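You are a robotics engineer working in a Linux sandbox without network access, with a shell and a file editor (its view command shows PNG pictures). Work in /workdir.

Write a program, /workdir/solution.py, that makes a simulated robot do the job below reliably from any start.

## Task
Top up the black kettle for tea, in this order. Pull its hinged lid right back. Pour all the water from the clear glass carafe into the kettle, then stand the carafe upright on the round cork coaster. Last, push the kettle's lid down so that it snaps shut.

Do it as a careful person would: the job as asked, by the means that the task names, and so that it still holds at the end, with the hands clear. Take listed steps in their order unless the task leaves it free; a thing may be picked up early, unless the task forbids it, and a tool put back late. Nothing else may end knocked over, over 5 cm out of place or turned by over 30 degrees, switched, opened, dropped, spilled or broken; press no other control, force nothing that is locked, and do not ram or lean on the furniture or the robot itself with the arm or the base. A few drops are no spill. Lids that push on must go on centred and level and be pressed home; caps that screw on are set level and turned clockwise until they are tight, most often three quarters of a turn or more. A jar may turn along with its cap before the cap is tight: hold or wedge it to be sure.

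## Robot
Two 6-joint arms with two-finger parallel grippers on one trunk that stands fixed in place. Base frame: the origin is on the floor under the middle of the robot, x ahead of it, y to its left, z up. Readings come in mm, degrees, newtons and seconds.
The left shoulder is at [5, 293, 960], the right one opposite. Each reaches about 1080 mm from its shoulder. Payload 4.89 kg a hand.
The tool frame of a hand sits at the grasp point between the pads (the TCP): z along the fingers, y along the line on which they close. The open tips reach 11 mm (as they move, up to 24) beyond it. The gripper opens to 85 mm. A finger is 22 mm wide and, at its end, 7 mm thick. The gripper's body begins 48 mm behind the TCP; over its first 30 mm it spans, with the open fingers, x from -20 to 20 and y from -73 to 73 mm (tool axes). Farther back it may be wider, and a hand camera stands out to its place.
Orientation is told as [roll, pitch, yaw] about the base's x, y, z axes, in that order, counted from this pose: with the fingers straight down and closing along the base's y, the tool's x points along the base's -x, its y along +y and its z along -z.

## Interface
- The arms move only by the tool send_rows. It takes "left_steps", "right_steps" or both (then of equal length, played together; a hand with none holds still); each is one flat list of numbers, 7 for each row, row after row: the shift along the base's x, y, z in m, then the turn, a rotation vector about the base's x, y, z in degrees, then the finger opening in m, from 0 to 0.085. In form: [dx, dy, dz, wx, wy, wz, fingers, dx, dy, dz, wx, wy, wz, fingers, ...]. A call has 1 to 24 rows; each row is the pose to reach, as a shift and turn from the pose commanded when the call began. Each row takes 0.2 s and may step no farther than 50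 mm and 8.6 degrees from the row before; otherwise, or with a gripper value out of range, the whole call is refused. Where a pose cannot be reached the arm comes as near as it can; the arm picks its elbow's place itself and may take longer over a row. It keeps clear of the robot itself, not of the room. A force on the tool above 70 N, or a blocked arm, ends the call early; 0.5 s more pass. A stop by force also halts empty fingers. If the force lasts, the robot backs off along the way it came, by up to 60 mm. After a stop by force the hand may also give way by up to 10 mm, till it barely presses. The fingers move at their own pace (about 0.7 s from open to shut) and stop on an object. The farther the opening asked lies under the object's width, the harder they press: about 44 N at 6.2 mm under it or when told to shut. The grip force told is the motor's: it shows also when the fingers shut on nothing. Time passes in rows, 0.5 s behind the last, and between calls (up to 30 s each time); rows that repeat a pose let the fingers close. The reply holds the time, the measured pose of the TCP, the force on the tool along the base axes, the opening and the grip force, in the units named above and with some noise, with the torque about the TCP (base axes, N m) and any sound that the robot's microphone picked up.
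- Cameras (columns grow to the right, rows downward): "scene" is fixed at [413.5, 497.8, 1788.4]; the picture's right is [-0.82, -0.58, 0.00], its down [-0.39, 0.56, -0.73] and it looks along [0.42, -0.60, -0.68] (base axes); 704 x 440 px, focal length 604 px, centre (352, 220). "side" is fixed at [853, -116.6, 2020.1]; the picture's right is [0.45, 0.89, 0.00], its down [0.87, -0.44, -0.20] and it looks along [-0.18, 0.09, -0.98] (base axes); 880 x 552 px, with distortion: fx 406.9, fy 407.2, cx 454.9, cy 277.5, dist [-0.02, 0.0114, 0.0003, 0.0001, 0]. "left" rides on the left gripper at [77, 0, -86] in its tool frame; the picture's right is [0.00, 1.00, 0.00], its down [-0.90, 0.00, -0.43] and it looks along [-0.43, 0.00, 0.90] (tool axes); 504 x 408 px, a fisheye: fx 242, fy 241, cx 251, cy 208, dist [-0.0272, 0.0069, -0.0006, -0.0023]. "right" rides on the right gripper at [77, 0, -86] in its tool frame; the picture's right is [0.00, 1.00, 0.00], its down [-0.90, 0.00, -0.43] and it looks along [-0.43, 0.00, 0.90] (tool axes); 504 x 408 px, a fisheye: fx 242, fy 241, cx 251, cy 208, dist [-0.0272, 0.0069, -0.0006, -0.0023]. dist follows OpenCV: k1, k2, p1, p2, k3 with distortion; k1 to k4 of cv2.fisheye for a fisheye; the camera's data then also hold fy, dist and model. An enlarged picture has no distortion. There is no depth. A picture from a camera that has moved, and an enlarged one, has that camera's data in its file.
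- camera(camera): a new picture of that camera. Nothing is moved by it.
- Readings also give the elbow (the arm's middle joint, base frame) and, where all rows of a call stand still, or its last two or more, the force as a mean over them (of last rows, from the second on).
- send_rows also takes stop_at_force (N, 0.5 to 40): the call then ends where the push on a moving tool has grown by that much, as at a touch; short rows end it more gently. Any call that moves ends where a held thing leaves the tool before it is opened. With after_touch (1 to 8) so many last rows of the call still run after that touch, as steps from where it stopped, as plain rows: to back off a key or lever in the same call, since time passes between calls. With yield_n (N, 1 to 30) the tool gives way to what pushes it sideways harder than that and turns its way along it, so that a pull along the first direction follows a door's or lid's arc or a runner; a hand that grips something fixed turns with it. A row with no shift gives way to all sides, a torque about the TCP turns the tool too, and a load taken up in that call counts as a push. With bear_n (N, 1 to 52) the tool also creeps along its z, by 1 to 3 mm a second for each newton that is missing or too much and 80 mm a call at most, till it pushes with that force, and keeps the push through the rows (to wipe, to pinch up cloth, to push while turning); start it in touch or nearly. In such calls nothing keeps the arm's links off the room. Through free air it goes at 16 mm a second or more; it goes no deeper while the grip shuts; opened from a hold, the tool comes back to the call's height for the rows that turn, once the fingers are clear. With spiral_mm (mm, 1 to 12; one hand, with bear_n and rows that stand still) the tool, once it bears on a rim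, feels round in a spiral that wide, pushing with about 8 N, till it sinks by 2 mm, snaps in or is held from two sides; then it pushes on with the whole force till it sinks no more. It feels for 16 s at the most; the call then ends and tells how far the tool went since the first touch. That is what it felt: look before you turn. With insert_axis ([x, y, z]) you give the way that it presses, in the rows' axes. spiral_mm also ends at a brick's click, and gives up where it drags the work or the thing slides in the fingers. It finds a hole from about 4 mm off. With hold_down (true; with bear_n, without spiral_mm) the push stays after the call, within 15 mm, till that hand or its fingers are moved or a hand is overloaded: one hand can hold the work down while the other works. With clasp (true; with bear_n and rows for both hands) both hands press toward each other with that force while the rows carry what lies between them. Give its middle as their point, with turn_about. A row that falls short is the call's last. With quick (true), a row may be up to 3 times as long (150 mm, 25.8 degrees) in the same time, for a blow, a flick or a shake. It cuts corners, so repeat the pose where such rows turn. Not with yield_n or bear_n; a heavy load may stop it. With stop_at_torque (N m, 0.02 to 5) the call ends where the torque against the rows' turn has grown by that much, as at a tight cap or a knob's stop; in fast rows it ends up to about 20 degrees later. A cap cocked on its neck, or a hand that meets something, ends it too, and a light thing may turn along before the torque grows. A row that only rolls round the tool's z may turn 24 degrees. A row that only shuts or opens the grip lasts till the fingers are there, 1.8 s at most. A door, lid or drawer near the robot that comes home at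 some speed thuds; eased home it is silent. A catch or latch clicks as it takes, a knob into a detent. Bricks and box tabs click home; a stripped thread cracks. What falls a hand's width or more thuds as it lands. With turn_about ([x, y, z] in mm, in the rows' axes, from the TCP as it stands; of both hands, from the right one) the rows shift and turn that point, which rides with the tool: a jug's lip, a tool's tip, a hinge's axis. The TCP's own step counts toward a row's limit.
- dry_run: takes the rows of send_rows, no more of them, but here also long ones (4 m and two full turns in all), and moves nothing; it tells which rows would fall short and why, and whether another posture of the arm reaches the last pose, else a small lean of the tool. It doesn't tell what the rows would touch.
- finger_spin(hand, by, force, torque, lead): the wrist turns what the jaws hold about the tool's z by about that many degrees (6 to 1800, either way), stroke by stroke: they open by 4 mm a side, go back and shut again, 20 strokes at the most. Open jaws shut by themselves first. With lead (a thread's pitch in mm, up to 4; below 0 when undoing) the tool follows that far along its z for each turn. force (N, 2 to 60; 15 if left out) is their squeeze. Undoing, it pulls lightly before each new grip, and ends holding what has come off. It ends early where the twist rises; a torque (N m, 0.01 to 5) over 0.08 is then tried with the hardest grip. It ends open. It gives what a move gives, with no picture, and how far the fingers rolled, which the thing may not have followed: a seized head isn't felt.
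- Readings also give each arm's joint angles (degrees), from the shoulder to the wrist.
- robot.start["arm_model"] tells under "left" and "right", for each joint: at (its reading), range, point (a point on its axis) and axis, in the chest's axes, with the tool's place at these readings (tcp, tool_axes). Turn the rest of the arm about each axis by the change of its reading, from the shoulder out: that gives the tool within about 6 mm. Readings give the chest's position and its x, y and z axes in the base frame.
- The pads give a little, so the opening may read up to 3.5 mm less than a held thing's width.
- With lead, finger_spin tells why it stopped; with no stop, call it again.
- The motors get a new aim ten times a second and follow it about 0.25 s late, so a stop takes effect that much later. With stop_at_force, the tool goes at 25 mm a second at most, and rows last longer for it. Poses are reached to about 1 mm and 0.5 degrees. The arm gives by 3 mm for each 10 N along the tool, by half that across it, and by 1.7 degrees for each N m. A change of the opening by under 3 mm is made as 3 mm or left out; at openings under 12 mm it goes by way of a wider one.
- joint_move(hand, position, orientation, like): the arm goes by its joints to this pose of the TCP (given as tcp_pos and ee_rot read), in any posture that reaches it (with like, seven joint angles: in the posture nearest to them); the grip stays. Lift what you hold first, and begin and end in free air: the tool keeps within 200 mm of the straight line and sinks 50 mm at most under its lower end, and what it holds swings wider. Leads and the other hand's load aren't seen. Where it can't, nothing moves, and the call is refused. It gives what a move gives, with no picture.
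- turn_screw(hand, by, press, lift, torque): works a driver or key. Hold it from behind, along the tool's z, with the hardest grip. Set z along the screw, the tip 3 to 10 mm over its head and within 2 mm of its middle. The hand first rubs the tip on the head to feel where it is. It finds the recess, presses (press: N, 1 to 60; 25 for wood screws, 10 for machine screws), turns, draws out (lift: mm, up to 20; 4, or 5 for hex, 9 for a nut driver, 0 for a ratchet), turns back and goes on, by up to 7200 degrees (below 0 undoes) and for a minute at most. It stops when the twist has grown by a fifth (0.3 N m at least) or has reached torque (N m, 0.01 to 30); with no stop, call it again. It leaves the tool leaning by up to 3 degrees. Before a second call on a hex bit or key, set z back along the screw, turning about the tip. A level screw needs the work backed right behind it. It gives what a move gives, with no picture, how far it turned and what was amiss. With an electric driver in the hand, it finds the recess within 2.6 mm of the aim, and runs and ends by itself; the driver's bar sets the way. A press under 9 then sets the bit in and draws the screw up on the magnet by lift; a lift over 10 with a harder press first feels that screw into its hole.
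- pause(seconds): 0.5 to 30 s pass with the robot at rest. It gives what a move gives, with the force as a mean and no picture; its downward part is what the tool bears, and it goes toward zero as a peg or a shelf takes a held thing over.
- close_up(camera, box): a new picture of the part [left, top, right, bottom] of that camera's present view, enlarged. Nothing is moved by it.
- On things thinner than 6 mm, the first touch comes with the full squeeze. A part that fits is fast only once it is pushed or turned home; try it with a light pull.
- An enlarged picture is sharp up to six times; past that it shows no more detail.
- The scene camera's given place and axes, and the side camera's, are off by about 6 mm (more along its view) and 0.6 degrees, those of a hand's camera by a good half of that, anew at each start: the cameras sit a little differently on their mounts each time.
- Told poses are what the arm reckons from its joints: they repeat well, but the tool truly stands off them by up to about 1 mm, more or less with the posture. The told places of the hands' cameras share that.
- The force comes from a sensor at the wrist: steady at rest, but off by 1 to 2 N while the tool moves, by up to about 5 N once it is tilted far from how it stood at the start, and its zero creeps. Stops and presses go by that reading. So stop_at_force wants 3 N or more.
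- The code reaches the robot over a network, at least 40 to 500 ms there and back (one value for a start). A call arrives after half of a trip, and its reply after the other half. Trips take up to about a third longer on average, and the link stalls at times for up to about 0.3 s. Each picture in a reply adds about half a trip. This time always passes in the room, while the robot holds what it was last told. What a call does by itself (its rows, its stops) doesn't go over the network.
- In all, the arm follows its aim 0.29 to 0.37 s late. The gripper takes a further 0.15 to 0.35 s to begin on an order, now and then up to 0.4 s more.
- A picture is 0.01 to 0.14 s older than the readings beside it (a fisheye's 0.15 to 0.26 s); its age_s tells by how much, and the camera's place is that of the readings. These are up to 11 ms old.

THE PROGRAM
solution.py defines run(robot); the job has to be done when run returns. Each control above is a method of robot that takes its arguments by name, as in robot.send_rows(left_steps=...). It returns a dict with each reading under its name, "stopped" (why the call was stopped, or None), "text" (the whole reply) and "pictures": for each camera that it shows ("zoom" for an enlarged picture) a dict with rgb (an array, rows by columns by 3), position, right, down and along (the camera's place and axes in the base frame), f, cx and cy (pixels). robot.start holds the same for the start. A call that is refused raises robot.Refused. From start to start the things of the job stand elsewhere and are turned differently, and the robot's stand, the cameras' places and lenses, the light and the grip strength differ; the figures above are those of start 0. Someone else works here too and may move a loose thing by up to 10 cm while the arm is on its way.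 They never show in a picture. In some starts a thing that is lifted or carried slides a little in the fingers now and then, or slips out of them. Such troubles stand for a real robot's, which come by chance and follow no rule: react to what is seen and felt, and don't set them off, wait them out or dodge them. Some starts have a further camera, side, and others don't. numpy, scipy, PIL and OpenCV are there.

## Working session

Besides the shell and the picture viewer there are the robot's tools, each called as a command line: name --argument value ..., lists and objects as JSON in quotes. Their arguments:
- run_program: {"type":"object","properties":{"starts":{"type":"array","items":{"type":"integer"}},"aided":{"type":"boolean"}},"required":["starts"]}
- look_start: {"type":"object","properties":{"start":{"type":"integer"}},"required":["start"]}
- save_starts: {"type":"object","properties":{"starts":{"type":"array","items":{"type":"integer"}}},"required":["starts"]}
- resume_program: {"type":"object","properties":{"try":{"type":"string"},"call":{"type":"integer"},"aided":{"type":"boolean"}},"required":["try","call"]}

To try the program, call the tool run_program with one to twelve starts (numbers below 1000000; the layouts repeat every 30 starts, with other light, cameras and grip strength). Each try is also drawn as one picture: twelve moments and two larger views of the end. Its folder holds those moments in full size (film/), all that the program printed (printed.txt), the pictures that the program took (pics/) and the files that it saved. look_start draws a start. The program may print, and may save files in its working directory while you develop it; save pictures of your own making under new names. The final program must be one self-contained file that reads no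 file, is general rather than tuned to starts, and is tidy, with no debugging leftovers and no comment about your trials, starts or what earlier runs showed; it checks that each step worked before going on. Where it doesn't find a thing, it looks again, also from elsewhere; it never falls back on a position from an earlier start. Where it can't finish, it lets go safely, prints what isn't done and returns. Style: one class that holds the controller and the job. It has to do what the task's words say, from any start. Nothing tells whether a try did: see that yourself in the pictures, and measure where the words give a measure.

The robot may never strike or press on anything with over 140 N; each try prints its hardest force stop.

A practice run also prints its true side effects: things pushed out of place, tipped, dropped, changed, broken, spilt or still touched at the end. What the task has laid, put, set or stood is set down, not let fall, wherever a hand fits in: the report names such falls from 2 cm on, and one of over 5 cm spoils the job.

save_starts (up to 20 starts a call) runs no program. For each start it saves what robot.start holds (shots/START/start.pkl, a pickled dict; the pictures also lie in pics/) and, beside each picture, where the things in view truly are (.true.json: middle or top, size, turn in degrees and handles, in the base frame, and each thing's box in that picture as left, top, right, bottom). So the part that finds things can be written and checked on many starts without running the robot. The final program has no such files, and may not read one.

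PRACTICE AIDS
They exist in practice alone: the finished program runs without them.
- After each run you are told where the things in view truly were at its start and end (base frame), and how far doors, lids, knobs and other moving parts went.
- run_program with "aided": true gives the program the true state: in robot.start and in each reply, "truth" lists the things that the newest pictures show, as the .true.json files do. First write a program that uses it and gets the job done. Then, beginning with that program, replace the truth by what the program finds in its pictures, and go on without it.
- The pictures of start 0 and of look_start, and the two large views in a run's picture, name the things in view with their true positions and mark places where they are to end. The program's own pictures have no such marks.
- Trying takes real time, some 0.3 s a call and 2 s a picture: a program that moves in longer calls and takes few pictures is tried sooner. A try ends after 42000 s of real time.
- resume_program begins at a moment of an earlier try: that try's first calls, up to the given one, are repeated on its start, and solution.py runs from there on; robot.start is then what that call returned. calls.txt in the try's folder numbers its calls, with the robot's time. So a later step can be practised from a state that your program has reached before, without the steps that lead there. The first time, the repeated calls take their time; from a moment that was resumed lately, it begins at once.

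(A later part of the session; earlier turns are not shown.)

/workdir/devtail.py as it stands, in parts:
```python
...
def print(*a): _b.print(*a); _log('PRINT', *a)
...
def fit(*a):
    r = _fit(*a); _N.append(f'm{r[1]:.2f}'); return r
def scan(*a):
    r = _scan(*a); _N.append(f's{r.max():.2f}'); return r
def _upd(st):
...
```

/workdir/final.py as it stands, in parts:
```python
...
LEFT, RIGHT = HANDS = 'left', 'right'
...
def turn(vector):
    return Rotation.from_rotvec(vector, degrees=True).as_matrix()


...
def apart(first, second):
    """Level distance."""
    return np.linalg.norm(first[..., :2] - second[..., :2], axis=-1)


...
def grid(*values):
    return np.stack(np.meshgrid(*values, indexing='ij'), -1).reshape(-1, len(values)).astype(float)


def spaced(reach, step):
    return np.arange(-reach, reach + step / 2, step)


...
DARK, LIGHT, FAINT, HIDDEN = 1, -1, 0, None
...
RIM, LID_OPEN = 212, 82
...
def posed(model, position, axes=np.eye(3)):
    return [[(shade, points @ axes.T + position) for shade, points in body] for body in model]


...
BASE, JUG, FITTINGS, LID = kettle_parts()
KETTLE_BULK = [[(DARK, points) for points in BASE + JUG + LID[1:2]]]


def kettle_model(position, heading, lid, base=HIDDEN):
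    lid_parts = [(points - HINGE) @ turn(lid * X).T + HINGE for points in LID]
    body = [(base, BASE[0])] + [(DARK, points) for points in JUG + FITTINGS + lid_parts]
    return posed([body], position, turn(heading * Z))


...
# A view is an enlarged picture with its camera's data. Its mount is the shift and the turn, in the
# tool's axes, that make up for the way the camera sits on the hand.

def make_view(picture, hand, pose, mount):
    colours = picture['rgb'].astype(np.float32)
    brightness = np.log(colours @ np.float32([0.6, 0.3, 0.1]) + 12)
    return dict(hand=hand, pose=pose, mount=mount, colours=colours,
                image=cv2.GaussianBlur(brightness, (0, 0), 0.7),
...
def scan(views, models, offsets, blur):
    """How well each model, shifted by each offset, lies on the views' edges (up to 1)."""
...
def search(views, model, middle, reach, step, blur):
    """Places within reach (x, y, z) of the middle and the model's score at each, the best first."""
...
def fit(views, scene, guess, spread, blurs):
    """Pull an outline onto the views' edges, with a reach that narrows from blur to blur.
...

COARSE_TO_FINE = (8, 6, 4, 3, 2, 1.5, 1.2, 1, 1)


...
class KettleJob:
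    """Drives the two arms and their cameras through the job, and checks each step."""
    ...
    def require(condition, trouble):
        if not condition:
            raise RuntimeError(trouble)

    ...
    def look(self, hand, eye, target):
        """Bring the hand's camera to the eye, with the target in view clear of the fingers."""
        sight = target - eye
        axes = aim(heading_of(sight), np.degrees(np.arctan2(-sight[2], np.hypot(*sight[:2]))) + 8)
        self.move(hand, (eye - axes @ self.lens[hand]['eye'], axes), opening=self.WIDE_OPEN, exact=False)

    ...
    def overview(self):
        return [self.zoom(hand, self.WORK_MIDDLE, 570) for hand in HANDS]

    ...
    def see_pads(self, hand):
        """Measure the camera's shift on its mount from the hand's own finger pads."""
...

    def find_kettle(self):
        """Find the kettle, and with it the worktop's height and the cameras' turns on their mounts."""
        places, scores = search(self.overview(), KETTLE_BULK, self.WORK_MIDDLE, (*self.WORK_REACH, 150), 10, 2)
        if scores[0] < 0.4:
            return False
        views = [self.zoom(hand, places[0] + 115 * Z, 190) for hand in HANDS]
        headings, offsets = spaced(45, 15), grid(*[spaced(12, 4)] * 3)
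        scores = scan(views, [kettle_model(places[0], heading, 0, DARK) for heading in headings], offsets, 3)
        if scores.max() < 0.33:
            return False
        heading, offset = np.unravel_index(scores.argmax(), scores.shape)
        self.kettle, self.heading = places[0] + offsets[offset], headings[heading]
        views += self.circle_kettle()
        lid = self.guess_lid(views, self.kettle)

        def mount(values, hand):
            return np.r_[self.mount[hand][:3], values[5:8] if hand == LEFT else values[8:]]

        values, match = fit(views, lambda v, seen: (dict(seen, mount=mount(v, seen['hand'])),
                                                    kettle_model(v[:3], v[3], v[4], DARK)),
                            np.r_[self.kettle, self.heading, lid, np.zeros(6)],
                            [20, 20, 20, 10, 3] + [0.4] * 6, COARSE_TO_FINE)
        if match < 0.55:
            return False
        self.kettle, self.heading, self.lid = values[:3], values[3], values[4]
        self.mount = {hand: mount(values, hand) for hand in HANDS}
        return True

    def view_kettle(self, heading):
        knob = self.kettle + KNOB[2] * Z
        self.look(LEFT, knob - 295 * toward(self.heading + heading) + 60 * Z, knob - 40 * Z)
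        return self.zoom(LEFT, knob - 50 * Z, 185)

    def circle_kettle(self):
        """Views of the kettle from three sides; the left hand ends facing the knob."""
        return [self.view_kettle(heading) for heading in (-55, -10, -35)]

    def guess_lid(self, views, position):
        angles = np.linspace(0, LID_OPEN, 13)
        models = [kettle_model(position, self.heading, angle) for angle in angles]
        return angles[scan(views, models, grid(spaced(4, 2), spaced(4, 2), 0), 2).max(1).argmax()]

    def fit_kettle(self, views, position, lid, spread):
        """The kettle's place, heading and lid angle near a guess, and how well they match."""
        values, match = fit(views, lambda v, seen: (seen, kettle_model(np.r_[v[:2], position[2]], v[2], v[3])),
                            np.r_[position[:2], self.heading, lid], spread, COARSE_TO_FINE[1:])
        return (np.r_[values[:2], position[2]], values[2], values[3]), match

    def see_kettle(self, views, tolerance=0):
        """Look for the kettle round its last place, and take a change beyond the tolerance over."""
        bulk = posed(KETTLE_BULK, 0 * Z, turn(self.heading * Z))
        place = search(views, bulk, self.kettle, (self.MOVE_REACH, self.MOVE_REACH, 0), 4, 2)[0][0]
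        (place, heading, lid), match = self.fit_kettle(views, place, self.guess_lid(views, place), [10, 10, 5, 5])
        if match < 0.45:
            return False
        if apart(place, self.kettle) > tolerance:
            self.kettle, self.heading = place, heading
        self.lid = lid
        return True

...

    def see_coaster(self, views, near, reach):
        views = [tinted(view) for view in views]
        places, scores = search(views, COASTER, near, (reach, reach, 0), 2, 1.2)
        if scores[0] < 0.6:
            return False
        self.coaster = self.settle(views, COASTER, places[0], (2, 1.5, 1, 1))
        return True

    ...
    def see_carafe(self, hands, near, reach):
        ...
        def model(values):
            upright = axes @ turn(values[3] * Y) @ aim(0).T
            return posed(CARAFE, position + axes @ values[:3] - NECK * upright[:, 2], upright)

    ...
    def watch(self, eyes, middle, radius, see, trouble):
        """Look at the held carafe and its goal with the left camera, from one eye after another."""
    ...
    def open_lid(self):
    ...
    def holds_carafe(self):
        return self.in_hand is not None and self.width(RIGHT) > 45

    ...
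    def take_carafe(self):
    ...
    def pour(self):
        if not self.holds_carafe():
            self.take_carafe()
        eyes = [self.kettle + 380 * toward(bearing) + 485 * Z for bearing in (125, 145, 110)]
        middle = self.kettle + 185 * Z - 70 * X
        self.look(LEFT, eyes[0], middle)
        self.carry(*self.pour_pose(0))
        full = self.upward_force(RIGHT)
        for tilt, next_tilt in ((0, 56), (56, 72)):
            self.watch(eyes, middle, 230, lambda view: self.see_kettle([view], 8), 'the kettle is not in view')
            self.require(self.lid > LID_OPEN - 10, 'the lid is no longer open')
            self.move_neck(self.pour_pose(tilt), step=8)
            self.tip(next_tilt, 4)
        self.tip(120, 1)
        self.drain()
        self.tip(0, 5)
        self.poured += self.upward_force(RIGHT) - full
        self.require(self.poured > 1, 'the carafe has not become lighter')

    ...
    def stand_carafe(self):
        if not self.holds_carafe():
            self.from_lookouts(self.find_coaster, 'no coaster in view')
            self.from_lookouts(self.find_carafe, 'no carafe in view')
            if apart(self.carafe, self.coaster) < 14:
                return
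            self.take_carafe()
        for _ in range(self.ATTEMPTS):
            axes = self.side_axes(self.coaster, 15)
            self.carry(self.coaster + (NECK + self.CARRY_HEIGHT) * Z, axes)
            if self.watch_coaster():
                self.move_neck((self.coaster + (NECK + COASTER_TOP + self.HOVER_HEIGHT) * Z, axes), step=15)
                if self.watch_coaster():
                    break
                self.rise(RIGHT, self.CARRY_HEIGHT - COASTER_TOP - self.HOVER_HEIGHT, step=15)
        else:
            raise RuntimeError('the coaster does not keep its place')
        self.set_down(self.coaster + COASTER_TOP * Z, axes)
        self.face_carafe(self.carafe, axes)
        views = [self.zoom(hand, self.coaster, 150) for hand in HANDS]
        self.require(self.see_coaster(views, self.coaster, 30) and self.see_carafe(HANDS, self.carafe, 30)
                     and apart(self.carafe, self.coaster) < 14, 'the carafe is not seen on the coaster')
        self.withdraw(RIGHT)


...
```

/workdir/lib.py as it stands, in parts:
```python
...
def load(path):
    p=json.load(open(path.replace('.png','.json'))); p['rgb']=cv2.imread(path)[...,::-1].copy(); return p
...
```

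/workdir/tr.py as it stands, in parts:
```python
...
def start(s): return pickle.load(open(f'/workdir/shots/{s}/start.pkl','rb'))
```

```bash
cd /workdir && export OMP_NUM_THREADS=1 OPENBLAS_NUM_THREADS=1 && cat > t17.py <<'EOF'
import json, glob, numpy as np, cv2, time, re
from final import *
from multiprocessing import Pool
np.set_printoptions(precision=2, suppress=True, linewidth=220)
def views_of(r):
    out = []
    for f in sorted(glob.glob(r + '/pics/*_zoom.json')):
        p = json.load(open(f)); p['rgb'] = cv2.imread(f[:-4] + 'png')[..., ::-1]
        out.append(make_view(p, 'left', (np.array(p['position']), np.array([p['right'], p['down'], p['along']]).T), np.zeros(6)))
        if len(out) > 17: break
    return out
def one(r):
    V = views_of(r)
    if r.endswith('49'): V = V[:2] + V[9:]
    V[5]['hand'] = 'right'
    places, scores = search(V[2:4], KETTLE_BULK, KettleJob.WORK_MIDDLE, (400, 500, 150), 10, 2)
    p2, s2 = search(V[4:6], KETTLE_BULK, places[0], (24, 24, 24), 4, 3)
    k = p2[0]; t = time.time()
    mount = lambda v, h: np.r_[0, 0, 0, v[3:6] if h == 'left' else v[6:9]]
    v, m = fit(V[4:9], lambda v, seen: (dict(seen, mount=mount(v, seen['hand'])), posed(KETTLE_BULK, v[:3])), np.r_[k, np.zeros(6)], [20] * 3 + [0.4] * 6, COARSE_TO_FINE[:6])
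    W = [dict(w, mount=mount(v, w['hand'])) for w in V[4:9]]
    headings = spaced(45, 5)
    fittings = [[(HIDDEN, p) for p in BASE + JUG] + [(DARK, p) for p in FITTINGS]]
    a = scan(W[:2], [posed(fittings, v[:3], turn(h * Z)) for h in headings], np.zeros((1, 3)), 2)[:, 0]
    b = scan(W, [posed(fittings, v[:3], turn(h * Z)) for h in headings], np.zeros((1, 3)), 2)[:, 0]
    print(r[-11:], k, '%.2f' % s2[0], v[:3], '%.2f' % m, '%.1fs' % (time.time() - t), '\n    ', headings[a.argmax()], a, '\n    ', headings[b.argmax()], b, flush=True)
with Pool(2) as p: p.map(one, sorted(glob.glob('runs/01[126]_*')))
EOF
python t17.py
```

```text
012_start15 [900. 190. 840.] 0.50 [896.96 192.15 845.37] 0.31 1.3s 
     0.0 [ 0.16  0.15  0.07  0.01  0.08  0.15  0.2   0.16 -0.05  0.53  0.14  0.02  0.02  0.07  0.11  0.12  0.11  0.08 -0.01] 
     0.0 [0.07 0.06 0.02 0.03 0.02 0.02 0.01 0.01 0.05 0.4  0.26 0.15 0.07 0.16 0.24 0.26 0.29 0.24 0.19]
011_start12 [908. 140. 828.] 0.47 [897.   139.78 841.86] 0.52 1.2s 
     0.0 [ 0.28  0.2   0.09  0.06  0.08  0.08  0.26  0.13 -0.09  0.55  0.11  0.   -0.04 -0.08  0.02  0.06  0.02 -0.03  0.11] 
     0.0 [ 0.11  0.06 -0.02 -0.01 -0.    0.09  0.09 -0.02 -0.01  0.42  0.22  0.11  0.05  0.11  0.19  0.24  0.23  0.25  0.3 ]
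012_start16 [846.  86. 840.] 0.54 [844.83  91.16 841.03] 0.40 1.3s 
     0.0 [ 0.25  0.26  0.18  0.02 -0.02 -0.1   0.11  0.08 -0.07  0.57  0.13  0.11  0.05 -0.04 -0.07 -0.12 -0.04  0.13  0.19] 
     0.0 [ 0.12  0.13  0.1   0.02  0.04 -0.05 -0.   -0.04  0.02  0.39  0.2   0.14  0.04  0.06  0.13  0.17  0.24  0.37  0.36]
011_start14 [950. 134. 840.] 0.56 [950.94 135.68 846.47] 0.60 1.3s 
     0.0 [ 0.19  0.09  0.21  0.07  0.14  0.09  0.25  0.12  0.02  0.48 -0.02 -0.02  0.09  0.1   0.01  0.03  0.04  0.03  0.1 ] 
     0.0 [0.07 0.03 0.06 0.02 0.05 0.01 0.05 0.   0.02 0.41 0.18 0.13 0.17 0.19 0.2  0.19 0.19 0.21 0.24]
012_start19 [934. 130. 854.] 0.42 [950.75 132.47 845.75] 0.58 1.2s 
     0.0 [ 0.17  0.08  0.16  0.04  0.13  0.08  0.25  0.14  0.13  0.41 -0.02  0.03  0.12  0.03 -0.01  0.05  0.05  0.    0.09] 
     0.0 [0.1  0.06 0.07 0.03 0.06 0.05 0.11 0.16 0.21 0.44 0.17 0.21 0.16 0.24 0.24 0.25 0.34 0.32 0.37]
012_start17 [910.  90. 830.] 0.49 [900.57  89.02 845.93] 0.66 1.4s 
     0.0 [ 0.23  0.11  0.07  0.07  0.04 -0.01  0.16  0.03  0.    0.63  0.14  0.05 -0.05 -0.06  0.05  0.07  0.    0.1   0.12] 
     0.0 [ 0.09  0.02  0.02  0.04  0.03 -0.02  0.01 -0.02  0.03  0.51  0.28  0.19  0.1   0.18  0.28  0.31  0.22  0.29  0.29]
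012_start18 [904.  90. 840.] 0.62 [900.97  86.09 844.54] 0.71 1.2s 
     0.0 [ 0.25  0.08  0.05  0.08  0.04 -0.02  0.18 -0.01  0.    0.68  0.16  0.05 -0.05 -0.09  0.06  0.1   0.05  0.12  0.17] 
     0.0 [ 0.1   0.03  0.02  0.02  0.01 -0.03  0.03 -0.03  0.04  0.58  0.32  0.21  0.15  0.17  0.27  0.26  0.24  0.34  0.31]
/012_start3 [854.  90. 836.] 0.53 [853.47  86.88 843.39] 0.65 1.5s 
     0.0 [ 0.31  0.26  0.27  0.04 -0.02 -0.11  0.11  0.03  0.14  0.6   0.16  0.15  0.03 -0.09 -0.13 -0.06  0.04  0.11  0.15] 
     0.0 [ 0.12  0.12  0.12  0.01 -0.02 -0.06 -0.01 -0.    0.13  0.54  0.35  0.24  0.19  0.18  0.24  0.22  0.23  0.3   0.3 ]
016_start17 [910.  90. 830.] 0.49 [899.72  88.89 844.86] 0.67 1.4s 
     0.0 [ 0.24  0.12  0.08  0.08  0.05 -0.01  0.16  0.05 -0.01  0.63  0.13  0.05 -0.06 -0.06  0.05  0.07  0.01  0.1   0.13] 
     0.0 [ 0.1   0.03  0.03  0.03  0.03 -0.02  0.01 -0.01  0.03  0.54  0.29  0.19  0.09  0.18  0.28  0.31  0.23  0.29  0.31]
016_start19 [934. 130. 854.] 0.43 [950.43 132.79 844.98] 0.44 1.4s 
     0.0 [ 0.17  0.06  0.17  0.05  0.11  0.07  0.23  0.14  0.15  0.41 -0.03  0.01  0.11  0.03 -0.01  0.04  0.04  0.01  0.09] 
     0.0 [0.09 0.06 0.08 0.04 0.06 0.04 0.11 0.16 0.21 0.45 0.19 0.19 0.16 0.24 0.23 0.26 0.35 0.32 0.39]
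016_start18 [908.  90. 836.] 0.61 [901.22  86.17 844.59] 0.71 1.4s 
     0.0 [ 0.26  0.11  0.05  0.08  0.04 -0.01  0.19 -0.01 -0.    0.68  0.16  0.04 -0.04 -0.07  0.06  0.09  0.03  0.11  0.18] 
     0.0 [ 0.11  0.05  0.02  0.02  0.01 -0.03  0.04 -0.04  0.03  0.58  0.34  0.21  0.16  0.18  0.29  0.26  0.2   0.33  0.35]
016_start38 [904. 140. 832.] 0.53 [903.16 137.34 843.42] 0.70 1.7s 
     0.0 [ 0.19  0.13  0.01  0.08  0.1   0.06  0.24  0.07  0.07  0.52  0.1   0.05  0.02 -0.02  0.09  0.11  0.05  0.02  0.1 ] 
     0.0 [ 0.12  0.07 -0.    0.02  0.01 -0.01  0.04 -0.01  0.08  0.42  0.21  0.15  0.07  0.15  0.24  0.22  0.23  0.28  0.27]
016_start41 [946. 136. 844.] 0.56 [949.81 136.73 847.5 ] 0.60 1.4s 
     0.0 [ 0.15  0.1   0.22  0.09  0.14  0.13  0.32  0.16  0.02  0.52 -0.   -0.01  0.09  0.07  0.02  0.04  0.09  0.01  0.11] 
     0.0 [0.06 0.06 0.12 0.06 0.09 0.04 0.05 0.18 0.16 0.54 0.21 0.3  0.21 0.2  0.22 0.28 0.37 0.36 0.33]
016_start44 [972. 144. 836.] 0.48 [961.01 135.9  849.13] 0.19 1.6s 
     0.0 [0.09 0.13 0.3  0.13 0.18 0.15 0.33 0.2  0.06 0.49 0.03 0.01 0.07 0.03 0.04 0.04 0.06 0.02 0.08] 
     0.0 [ 0.03  0.04  0.11  0.03  0.05 -0.    0.07  0.15  0.23  0.43  0.25  0.16  0.19  0.24  0.17  0.23  0.29  0.25  0.34]
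016_start43 [968. 190. 836.] 0.46 [956.71 184.03 846.88] 0.30 1.2s 
     0.0 [ 0.02  0.04  0.09  0.17  0.19  0.21  0.28  0.2   0.14  0.35  0.    0.06  0.14  0.15  0.01  0.06  0.07  0.04 -0.  ] 
     0.0 [ 0.01 -0.01  0.04  0.07  0.05  0.02  0.05  0.07  0.19  0.33  0.23  0.16  0.19  0.19  0.08  0.22  0.27  0.23  0.16]
016_start49 [954. 140. 828.] 0.43 [945.   141.54 839.64] 0.30 1.4s 
     0.0 [ 0.04  0.03  0.01 -0.03 -0.03  0.01 -0.03  0.23 -0.18  0.37  0.07  0.12 -0.02 -0.02  0.06  0.1   0.11  0.17  0.1 ] 
     0.0 [ 0.02  0.02  0.02  0.01 -0.   -0.03 -0.03  0.18  0.03  0.37  0.22  0.14  0.11  0.14  0.18  0.23  0.26  0.18  0.23]
```

```bash
cd /workdir && export OMP_NUM_THREADS=1 OPENBLAS_NUM_THREADS=1 && python - <<'EOF'
s=open('final.py').read()
a=s.index("    def find_kettle(self):"); b=s.index("    def view_kettle(self")
s=s[:a]+'''    def find_kettle(self):
        """Find the kettle, and with it the worktop's height and the cameras' turns on their mounts."""
        place = search(self.overview(), KETTLE_BULK, self.WORK_MIDDLE, (*self.WORK_REACH, 150), 10, 2)[0][0]
        far = [self.zoom(hand, place + 115 * Z, 190) for hand in HANDS]
        places, scores = search(far, KETTLE_BULK, place, (24, 24, 24), 4, 3)
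        if scores[0] < 0.33:
            return False
        self.kettle, self.heading = places[0], 0
        near = self.circle_kettle()
        place = search(near, KETTLE_BULK, self.kettle, (28, 28, 28), 4, 3)[0][0]
        views, place, _ = calibrate(far + near, lambda v: posed(KETTLE_BULK, v), place, [10, 10, 10])
        headings = spaced(45, 3)
        models = [posed(KETTLE_FITTINGS, place, turn(heading * Z)) for heading in headings]
        self.heading = headings[scan(views[:2], models, grid(0, 0, 0), 2).argmax()]
        views, values, match = calibrate(views, lambda v: kettle_model(v[:3], v[3], v[4], DARK),
                                         np.r_[place, self.heading, self.guess_lid(views, place)], [9, 9, 9, 5, 3])
        if match < 0.55:
            return False
        self.kettle, self.heading, self.lid = values[:3], values[3], values[4]
        self.mount = {view['hand']: view['mount'] for view in views}
        return True

'''+s[b:]
s=s.replace('''KETTLE_BULK = [[(DARK, points) for points in BASE + JUG + LID[1:2]]]
''','''KETTLE_BULK = [[(DARK, points) for points in BASE + JUG + LID[1:2]]]
KETTLE_FITTINGS = [[(HIDDEN, points) for points in BASE + JUG] + [(DARK, points) for points in FITTINGS]]
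''')
s=s.replace('''COARSE_TO_FINE = (8, 6, 4, 3, 2, 1.5, 1.2, 1, 1)
''','''def calibrate(views, model, guess, spread):
    """Fit model(values) and the cameras' turns together. Gives the mended views, values and match."""
    def mended(view, values):
        return dict(view, mount=np.r_[view['mount'][:3], values[:3] if view['hand'] == LEFT else values[3:6]])

    turns = {view['hand']: view['mount'][3:] for view in views}
    values, match = fit(views, lambda v, seen: (mended(seen, v), model(v[6:])),
                        np.r_[turns[LEFT], turns[RIGHT], guess], [0.4] * 6 + spread, COARSE_TO_FINE)
    return [mended(view, values) for view in views], values[6:], match
''')
s=s.replace('''# tool's axes, that make up for the way the camera sits on the hand.

''','''# tool's axes, that make up for the way the camera sits on the hand.

COARSE_TO_FINE = (8, 6, 4, 3, 2, 1.5, 1.2, 1, 1)


''')
open('final.py','w').write(s)
EOF
cat > t18.py <<'EOF'
import json, glob, numpy as np, cv2, time, re, pickle, sys
import final as F
from final import *
from multiprocessing import Pool
np.set_printoptions(precision=1, suppress=True, linewidth=220)
N = []
_fit, _scan = F.fit, F.scan
def fit(*a): r = _fit(*a); N.append(f'm{r[1]:.2f}'); return r
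def scan(*a): r = _scan(*a); N.append(f's{r.max():.2f}'); return r
F.fit, F.scan = fit, scan
def one(r):
    files = sorted(glob.glob(r + '/pics/*_zoom.json'))
    if r.endswith('016_start49'): files = files[:6] + files[13:16]
    class R: start = pickle.load(open('shots/0/start.pkl', 'rb'))
    j = KettleJob(R); P = {}; j.pose = lambda h: P[h]
    j.move = lambda h, p, **k: P.__setitem__(h, p)
    def zoom(h, *a):
        f = files.pop(0); p = json.load(open(f)); p['rgb'] = cv2.imread(f[:-4] + 'png')[..., ::-1]
        return make_view(p, h, P[h], j.mount[h])
    j.zoom = zoom
    for h, line in zip(HANDS, [l for l in open(r + '/log.txt') if l.startswith('    ')][:2]):
        j.look(h, j.LOOKOUTS[0][h], j.WORK_MIDDLE); P[h] = np.array(eval(line[line.index('['):line.index(']') + 1])), P[h][1]
    ok = [j.see_pads(h) for h in HANDS]; t = time.time(); ok.append(j.find_kettle())
    print(r[-11:], ok, ' '.join(N), j.kettle, '%.1f %.1f' % (j.heading, j.lid or 0), j.mount[LEFT], j.mount[RIGHT], '%.1fs' % (time.time() - t), flush=True); N.clear()
with Pool(2) as p: p.map(one, sorted(glob.glob('runs/01[126]_*')))
EOF
python t18.py
```

```text
012_start15 [np.True_, np.True_, True] s0.51 m0.81 s0.59 m0.77 s0.57 s0.53 s0.52 m0.61 s0.57 s0.53 m0.62 [901.1 187.5 843.6] -0.1 0.2 [ 2.1  1.5 -8.1  0.1  0.2 -0.3] [ 2.   1.4  2.8 -0.1 -0.2 -0.2] 12.0s
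011_start12 [np.True_, np.True_, True] s0.46 m0.87 s0.66 m0.85 s0.59 s0.57 s0.51 m0.73 s0.55 s0.54 m0.77 [900.7 137.7 844.7] -0.2 0.1 [ 4.5  0.5 -3.  -0.1  0.2 -0.5] [ 1.8 -3.9  4.8 -0.2  0.1 -0.2] 12.1s
011_start14 [np.True_, np.True_, True] s0.64 m0.87 s0.59 m0.81 s0.59 s0.57 s0.51 m0.67 s0.49 s0.55 m0.67 [950.6 138.  845.7] -0.2 -0.1 [-0.  -3.   2.6  0.2  0.1  0.1] [ 4.1 -2.6 -1.2  0.1  0.1  0.1] 11.2s
012_start16 [np.True_, np.True_, True] s0.64 m0.80 s0.69 m0.82 s0.63 s0.55 s0.56 m0.67 s0.63 s0.57 m0.66 [850.7  87.5 843. ] 0.1 0.5 [ 3.5 -1.3 -6.6  0.1 -0.1  0.1] [ 3.1 -1.1  1.6 -0.1 -0.1 -0.1] 11.7s
012_start19 [np.True_, np.True_, True] s0.71 m0.89 s0.66 m0.84 s0.59 s0.52 s0.57 m0.66 s0.52 s0.58 m0.71 [948.9 137.7 844.3] -0.1 0.4 [-3.2 -8.1  4.2  0.3 -0.3 -0.1] [-0.3  1.   1.8 -0.4  0.1  0.1] 10.9s
012_start17 [np.True_, np.True_, True] s0.65 m0.83 s0.68 m0.87 s0.60 s0.48 s0.58 m0.75 s0.64 s0.62 m0.74 [900.8  87.7 844.9] -0.2 0.0 [-0.3  2.1 -1.3 -0.2  0.4  0.1] [ 5.1  0.2 -0.4  0.3 -0.1  0.3] 12.6s
/012_start3 [np.True_, np.True_, True] s0.71 m0.85 s0.65 m0.85 s0.64 s0.55 s0.59 m0.73 s0.67 s0.66 m0.72 [851.   88.  844.8] -0.0 -0.1 [ 0.   0.2  3.1 -0.3 -0.2 -0. ] [ 0.8 -0.4  7.7 -0.1  0.2 -0. ] 11.5s
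012_start18 [np.True_, np.True_, True] s0.68 m0.82 s0.67 m0.82 s0.69 s0.62 s0.61 m0.71 s0.68 s0.66 m0.71 [900.8  87.4 843.8] 0.1 0.1 [-0.3 -0.8  1.4 -0.4  0.1 -0.2] [ 3.2 -2.4 -2.7 -0.2 -0.3  0.2] 11.6s
016_start17 [np.True_, np.True_, True] s0.67 m0.85 s0.70 m0.87 s0.61 s0.49 s0.58 m0.74 s0.63 s0.63 m0.77 [900.4  87.6 844.1] -0.1 -0.0 [-0.1  1.9 -1.5 -0.2  0.3  0.2] [ 5.1  0.  -0.6  0.3 -0.2  0.3] 11.4s
016_start19 [np.True_, np.True_, True] s0.70 m0.88 s0.61 m0.85 s0.57 s0.53 s0.56 m0.58 s0.53 s0.58 m0.63 [948.2 139.2 844.3] -0.2 0.2 [-3.1 -7.9  4.4  0.4 -0.5 -0.3] [-0.5  1.3  1.3 -0.2  0.1  0.2] 12.1s
016_start18 [np.True_, np.True_, True] s0.63 m0.82 s0.68 m0.82 s0.69 s0.62 s0.60 m0.72 s0.67 s0.65 m0.72 [901.3  87.2 844.1] 0.0 0.1 [-0.1 -0.5  1.2 -0.3  0.1 -0.3] [ 3.6 -2.2 -2.8 -0.2 -0.3  0.2] 11.4s
016_start38 [np.True_, np.True_, True] s0.58 m0.88 s0.68 m0.82 s0.59 s0.54 s0.53 m0.69 s0.50 s0.56 m0.75 [901.2 138.2 845.8] -0.3 0.2 [ 3.8  1.5  4.1  0.1  0.3 -0.1] [ 0.8  0.8 -0.8  0.   0.1  0.2] 11.6s
016_start44 [np.True_, np.True_, True] s0.62 m0.87 s0.62 m0.84 s0.60 s0.50 s0.54 m0.74 s0.53 s0.60 m0.77 [950.1 138.4 844.8] -0.2 -0.2 [-0.5  0.6  1.1 -0.7 -0.  -0.2] [-1.6 -3.3 -4.6  0.3 -0.4  0.2] 11.5s
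016_start41 [np.True_, np.True_, True] s0.65 m0.84 s0.63 m0.81 s0.60 s0.57 s0.60 m0.63 s0.50 s0.60 m0.64 [951.8 136.4 845.7] -0.2 0.2 [-0.1  0.6 -2.   0.3  0.  -0.1] [ 2.2 -0.1 -2.1 -0.2  0.2  0. ] 11.2s
016_start49 [np.True_, np.True_, True] s0.58 m0.82 s0.47 m0.81 s0.53 s0.45 s0.48 m0.68 s0.45 s0.53 m0.70 [949.7 137.7 845.1] -0.3 -0.1 [ 2.1  1.7 -8.8 -0.1  0.1  0.1] [ 0.6  1.3 12.   0.1  0.4 -0.3] 11.6s
016_start43 [np.True_, np.True_, True] s0.46 m0.79 s0.61 m0.78 s0.58 s0.55 s0.54 m0.70 s0.51 s0.54 m0.74 [950.5 188.9 844.8] -0.1 -0.1 [ 4.1  0.5 -6.9  0.1 -0.   0.2] [-2.7 -1.7 -3.5  0.7 -0.  -0.1] 11.5s
```

```bash
cd /workdir && python - <<'EOF'
s=open('final.py').read()
def rep(a,b):
    global s
    assert s.count(a)==1, (s.count(a), a)
    s=s.replace(a,b)
rep("""        if match < 0.55:
            return False
        self.kettle, self.heading, self.lid = values""","""        if match < 0.5:
            return False
        self.kettle, self.heading, self.lid = values""")
rep('''    def see_kettle(self, views, tolerance=0):
        """Look for the kettle round its last place, and take a change beyond the tolerance over."""''',
'''    def see_kettle(self, views, tolerance=0, lid_hidden=False):
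        """Look for the kettle round its last place, and take a change beyond the tolerance over."""''')
rep('''        (place, heading, lid), match = self.fit_kettle(views, place, self.guess_lid(views, place), [10, 10, 5, 5])
''','''        lid = self.lid if lid_hidden else self.guess_lid(views, place)
        (place, heading, lid), match = self.fit_kettle(views, place, lid, [10, 10, 5, 0.1 if lid_hidden else 5])
''')
rep('''            self.watch(eyes, middle, 230, lambda view: self.see_kettle([view], 8), 'the kettle is not in view')
''','''            self.watch(eyes, middle, 230, lambda view: self.see_kettle([view], 8, lid_hidden=tilt > 0),
                       'the kettle is not in view')
''')
rep('''        if not self.holds_carafe():
            self.take_carafe()
        eyes''','''        if not self.holds_carafe():
            if self.lid < LID_OPEN - 10:
                self.open_lid()
            self.take_carafe()
        eyes''')
rep("def see_coaster(self, views, near, reach):","def see_coaster(self, views, near, reach, least=0.6):")
rep("        if scores[0] < 0.6:\n","        if scores[0] < least:\n")
rep("self.require(self.see_coaster(views, self.coaster, 30) and self.see_carafe(HANDS, self.carafe, 30)","self.require(self.see_coaster(views, self.coaster, 30, 0.45) and self.see_carafe(HANDS, self.carafe, 30)")
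open('final.py','w').write(s)
EOF
grep -h -A1 '^set_down' runs/01[126]_*/log.txt | grep see_coaster | cut -c1-32 | sort | tr '\n' ';'; echo; grep -h '^see_held' runs/016_*/log.txt | sed 's/K\[.*H\[/H[/' | cut -c1-100
```

```text
see_held_carafe True s0.55 m0.61 H[ 0.2 -0.2  3.3  0. ] [ 0.6 -0.6  0.2] 0.4s
see_held_carafe True s0.49 m0.63 H[-1.5 -0.8  2.6  0.1] [ 0.7 -1.7  3.9] 0.6s
see_held_carafe True s0.56 m0.63 H[ 1.4 -0.3  3.4 -0.2] [ 0.9  0.  -0.8] 0.4s
see_held_carafe True s0.48 m0.59 H[-1.3 -0.8  2.6 -0.7] [ 1.1 -1.   4. ] 0.5s
see_held_carafe True s0.38 m0.49 H[ 5.5  0.   0.5 -1.2] [-4.3  1.5 -1.3] 0.4s
see_held_carafe True s0.37 m0.49 H[ 6.6  0.   2.4 -1.6] [-2.3  2.8 -3.1] 0.4s
see_held_carafe True s0.56 m0.65 H[ 0.2 -0.2  2.5  0.4] [ 0.  -1.   0.9] 0.4s
see_held_carafe True s0.49 m0.64 H[-2.8 -0.5  4.3  0.8] [ 2.6 -1.7  2.5] 0.5s
see_held_carafe True s0.54 m0.67 H[-0.2 -0.3 -1.1 -0. ] [-2.  -1.5  1.7] 0.4s
see_held_carafe True s0.54 m0.69 H[ 0.1 -0.3  1.2  0.3] [-1.2 -1.6  1.1] 0.4s
see_held_carafe True s0.49 m0.63 H[ 0.5 -0.2  1.5  0.4] [-1.5 -1.8  0.1] 0.4s
see_held_carafe True s0.55 m0.60 H[ 2.1 -0.1  3.6 -0.3] [1.  0.4 0.1] 0.4s
see_held_carafe True s0.47 m0.62 H[-1.5 -0.9  3.4 -6.8] [ 2.1 -0.7  5. ] 0.5s
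see_held_carafe True s0.39 m0.55 H[ 1.4 -0.1  1.8 -8. ] [-0.8  2.5  1.7] 0.4s
see_held_carafe True s0.35 m0.52 H[ 3.  -0.   4.2 -7.5] [ 0.2  3.  -0.3] 0.4s
see_held_carafe True s0.42 m0.64 H[-0.  -0.2  1.3 -1.3] [0.3 1.  0.8] 0.4s
see_held_carafe True s0.38 m0.55 H[ 0.3 -0.1  2.7 -0.8] [1.1 0.5 1.1] 0.4s
see_held_carafe True s0.56 m0.65 H[ 9.9 -0.3  2.2 -0.4] [ 1.6 -0.4  1.6] 0.4s
see_held_carafe True s0.36 m0.47 H[ 7.4 -0.2  2.5 -1. ] [-0.5  3.6  6.4] 0.5s
see_held_carafe True s0.34 m0.48 H[ 5.4 -0.1  1.9 -0.9] [-1.1  3.4  1.2] 0.4s
see_held_carafe True s0.35 m0.53 H[ 6.3 -0.1  2.7 -0.9] [-0.4  4.5  0.8] 0.4s
see_held_carafe True s0.56 m0.67 H[-0.3 -0.3  4.1  0.5] [-0.8 -0.8  1.8] 0.4s
see_held_carafe True s0.44 m0.53 H[-3.1 -0.4  5.3  0.7] [ 2.  -2.8  2.4] 0.5s
see_held_carafe True s0.44 m0.60 H[-1.1 -0.2  1.5  0.1] [-2.6 -1.5  2.5] 0.4s
see_held_carafe True s0.37 m0.50 H[-0.3 -0.2  3.2  0.5] [-2.1 -1.   1.2] 0.4s
see_held_carafe True s0.59 m0.73 H[ 1.6 -0.2  3.5  0.2] [ 0.7 -0.5 -1. ] 0.4s
see_held_carafe True s0.52 m0.62 H[-2.3 -0.7  4.2 -0.2] [ 2.3 -1.4  1.9] 0.5s
see_held_carafe True s0.53 m0.72 H[ 1.5 -0.3  1.6 -0.1] [-1.7 -1.3 -0.3] 0.4s
see_held_carafe True s0.51 m0.69 H[ 0.5 -0.3  1.4 -0. ] [-1.  -0.9  0.7] 0.4s
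see_held_carafe True s0.55 m0.66 H[ 1.9 -0.2  1.9  0.2] [-0.4 -0.8 -0.8] 0.4s
see_held_carafe True s0.51 m0.66 H[-1.7 -0.8  2.9  0.1] [ 1.7 -1.1  1.4] 0.5s
see_held_carafe True s0.34 m0.42 H[ 0.9 -0.3  2.6  5.6] [0.4 0.  0.5] 0.4s
see_held_carafe True s0.37 m0.59 H[ 2.4 -0.1  1.6  5.2] [-0.   0.4 -1.2] 0.4s
see_held_carafe True s0.56 m0.72 H[12.4 -0.1  1.4 -0.3] [-0.1 -1.3 -0.2] 0.4s
see_held_carafe True s0.36 m0.48 H[10.2 -0.3  2.6 -2.9] [-1.5  4.5  5.6] 0.5s
see_held_carafe True s0.54 m0.62 H[ 1.4 -0.3  3.  -0.3] [-0.  -0.8 -0.9] 0.5s
see_held_carafe True s0.47 m0.70 H[-2.1 -0.6  3.5 -0.5] [ 2.  -1.9  0.4] 0.5s
see_held_carafe True s0.48 m0.62 H[ 0.2 -0.3  1.  -0.3] [-2.3 -1.3  0.9] 0.4s
see_held_carafe True s0.47 m0.51 H[-0.1 -0.3  2.2 -0.2] [-0.8 -1.5  1.2] 0.4s
```

View /workdir/runs/016_start38/film.png

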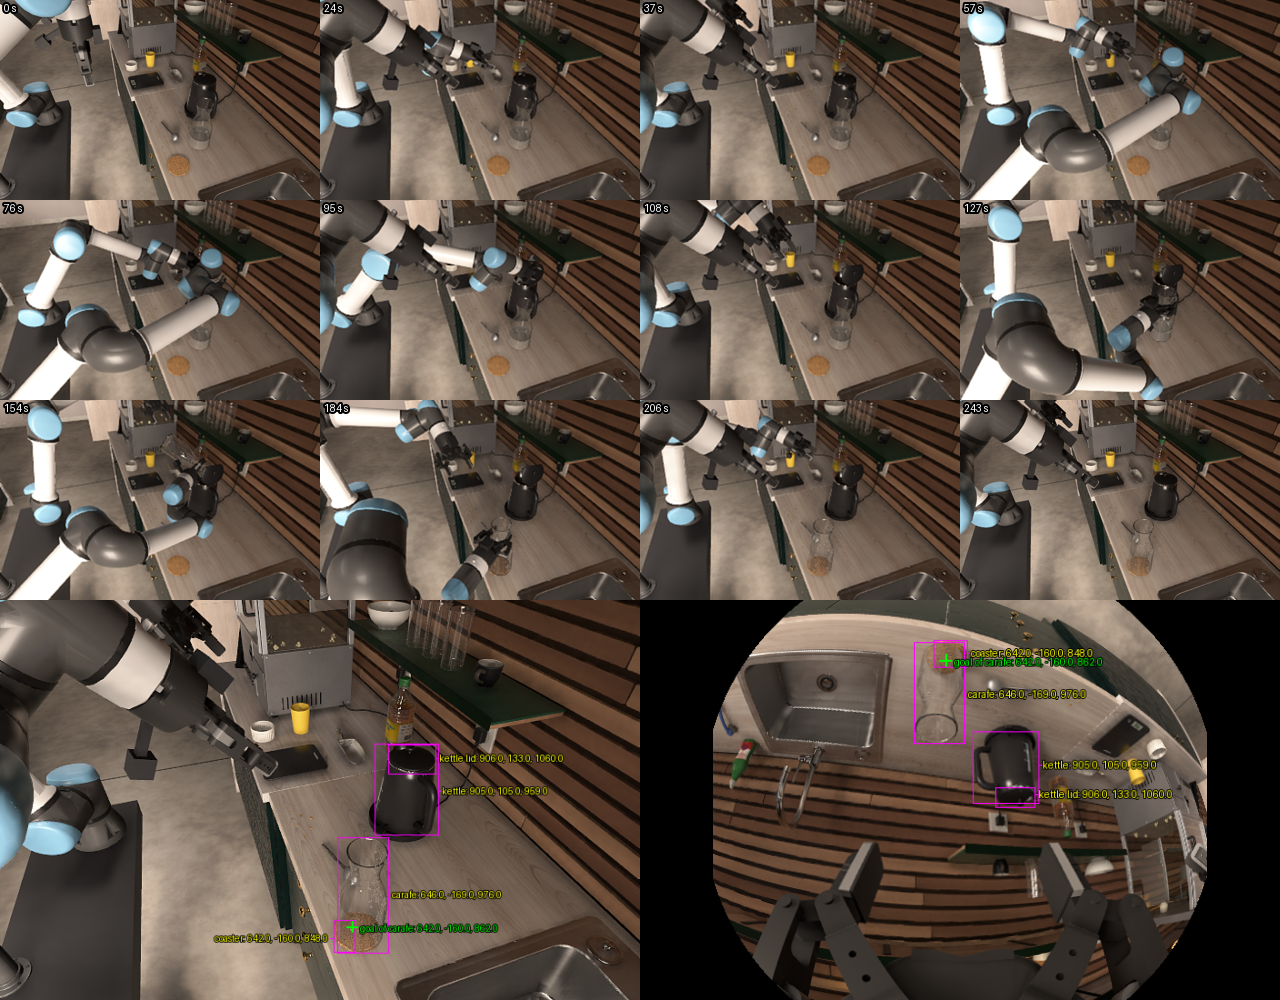

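```bash
cd /workdir && python - <<'EOF'
s=open('final.py').read()
assert s.count("apart(self.carafe, self.coaster) < 14")==2
s=s.replace("apart(self.carafe, self.coaster) < 14","apart(self.carafe, self.coaster) < 12")
open('final.py','w').write(s)
EOF
python -m pyflakes final.py 2>&1 | head; cat final.py devtail.py > solution.py
```

```text
python3.13: No module named pyflakes
```

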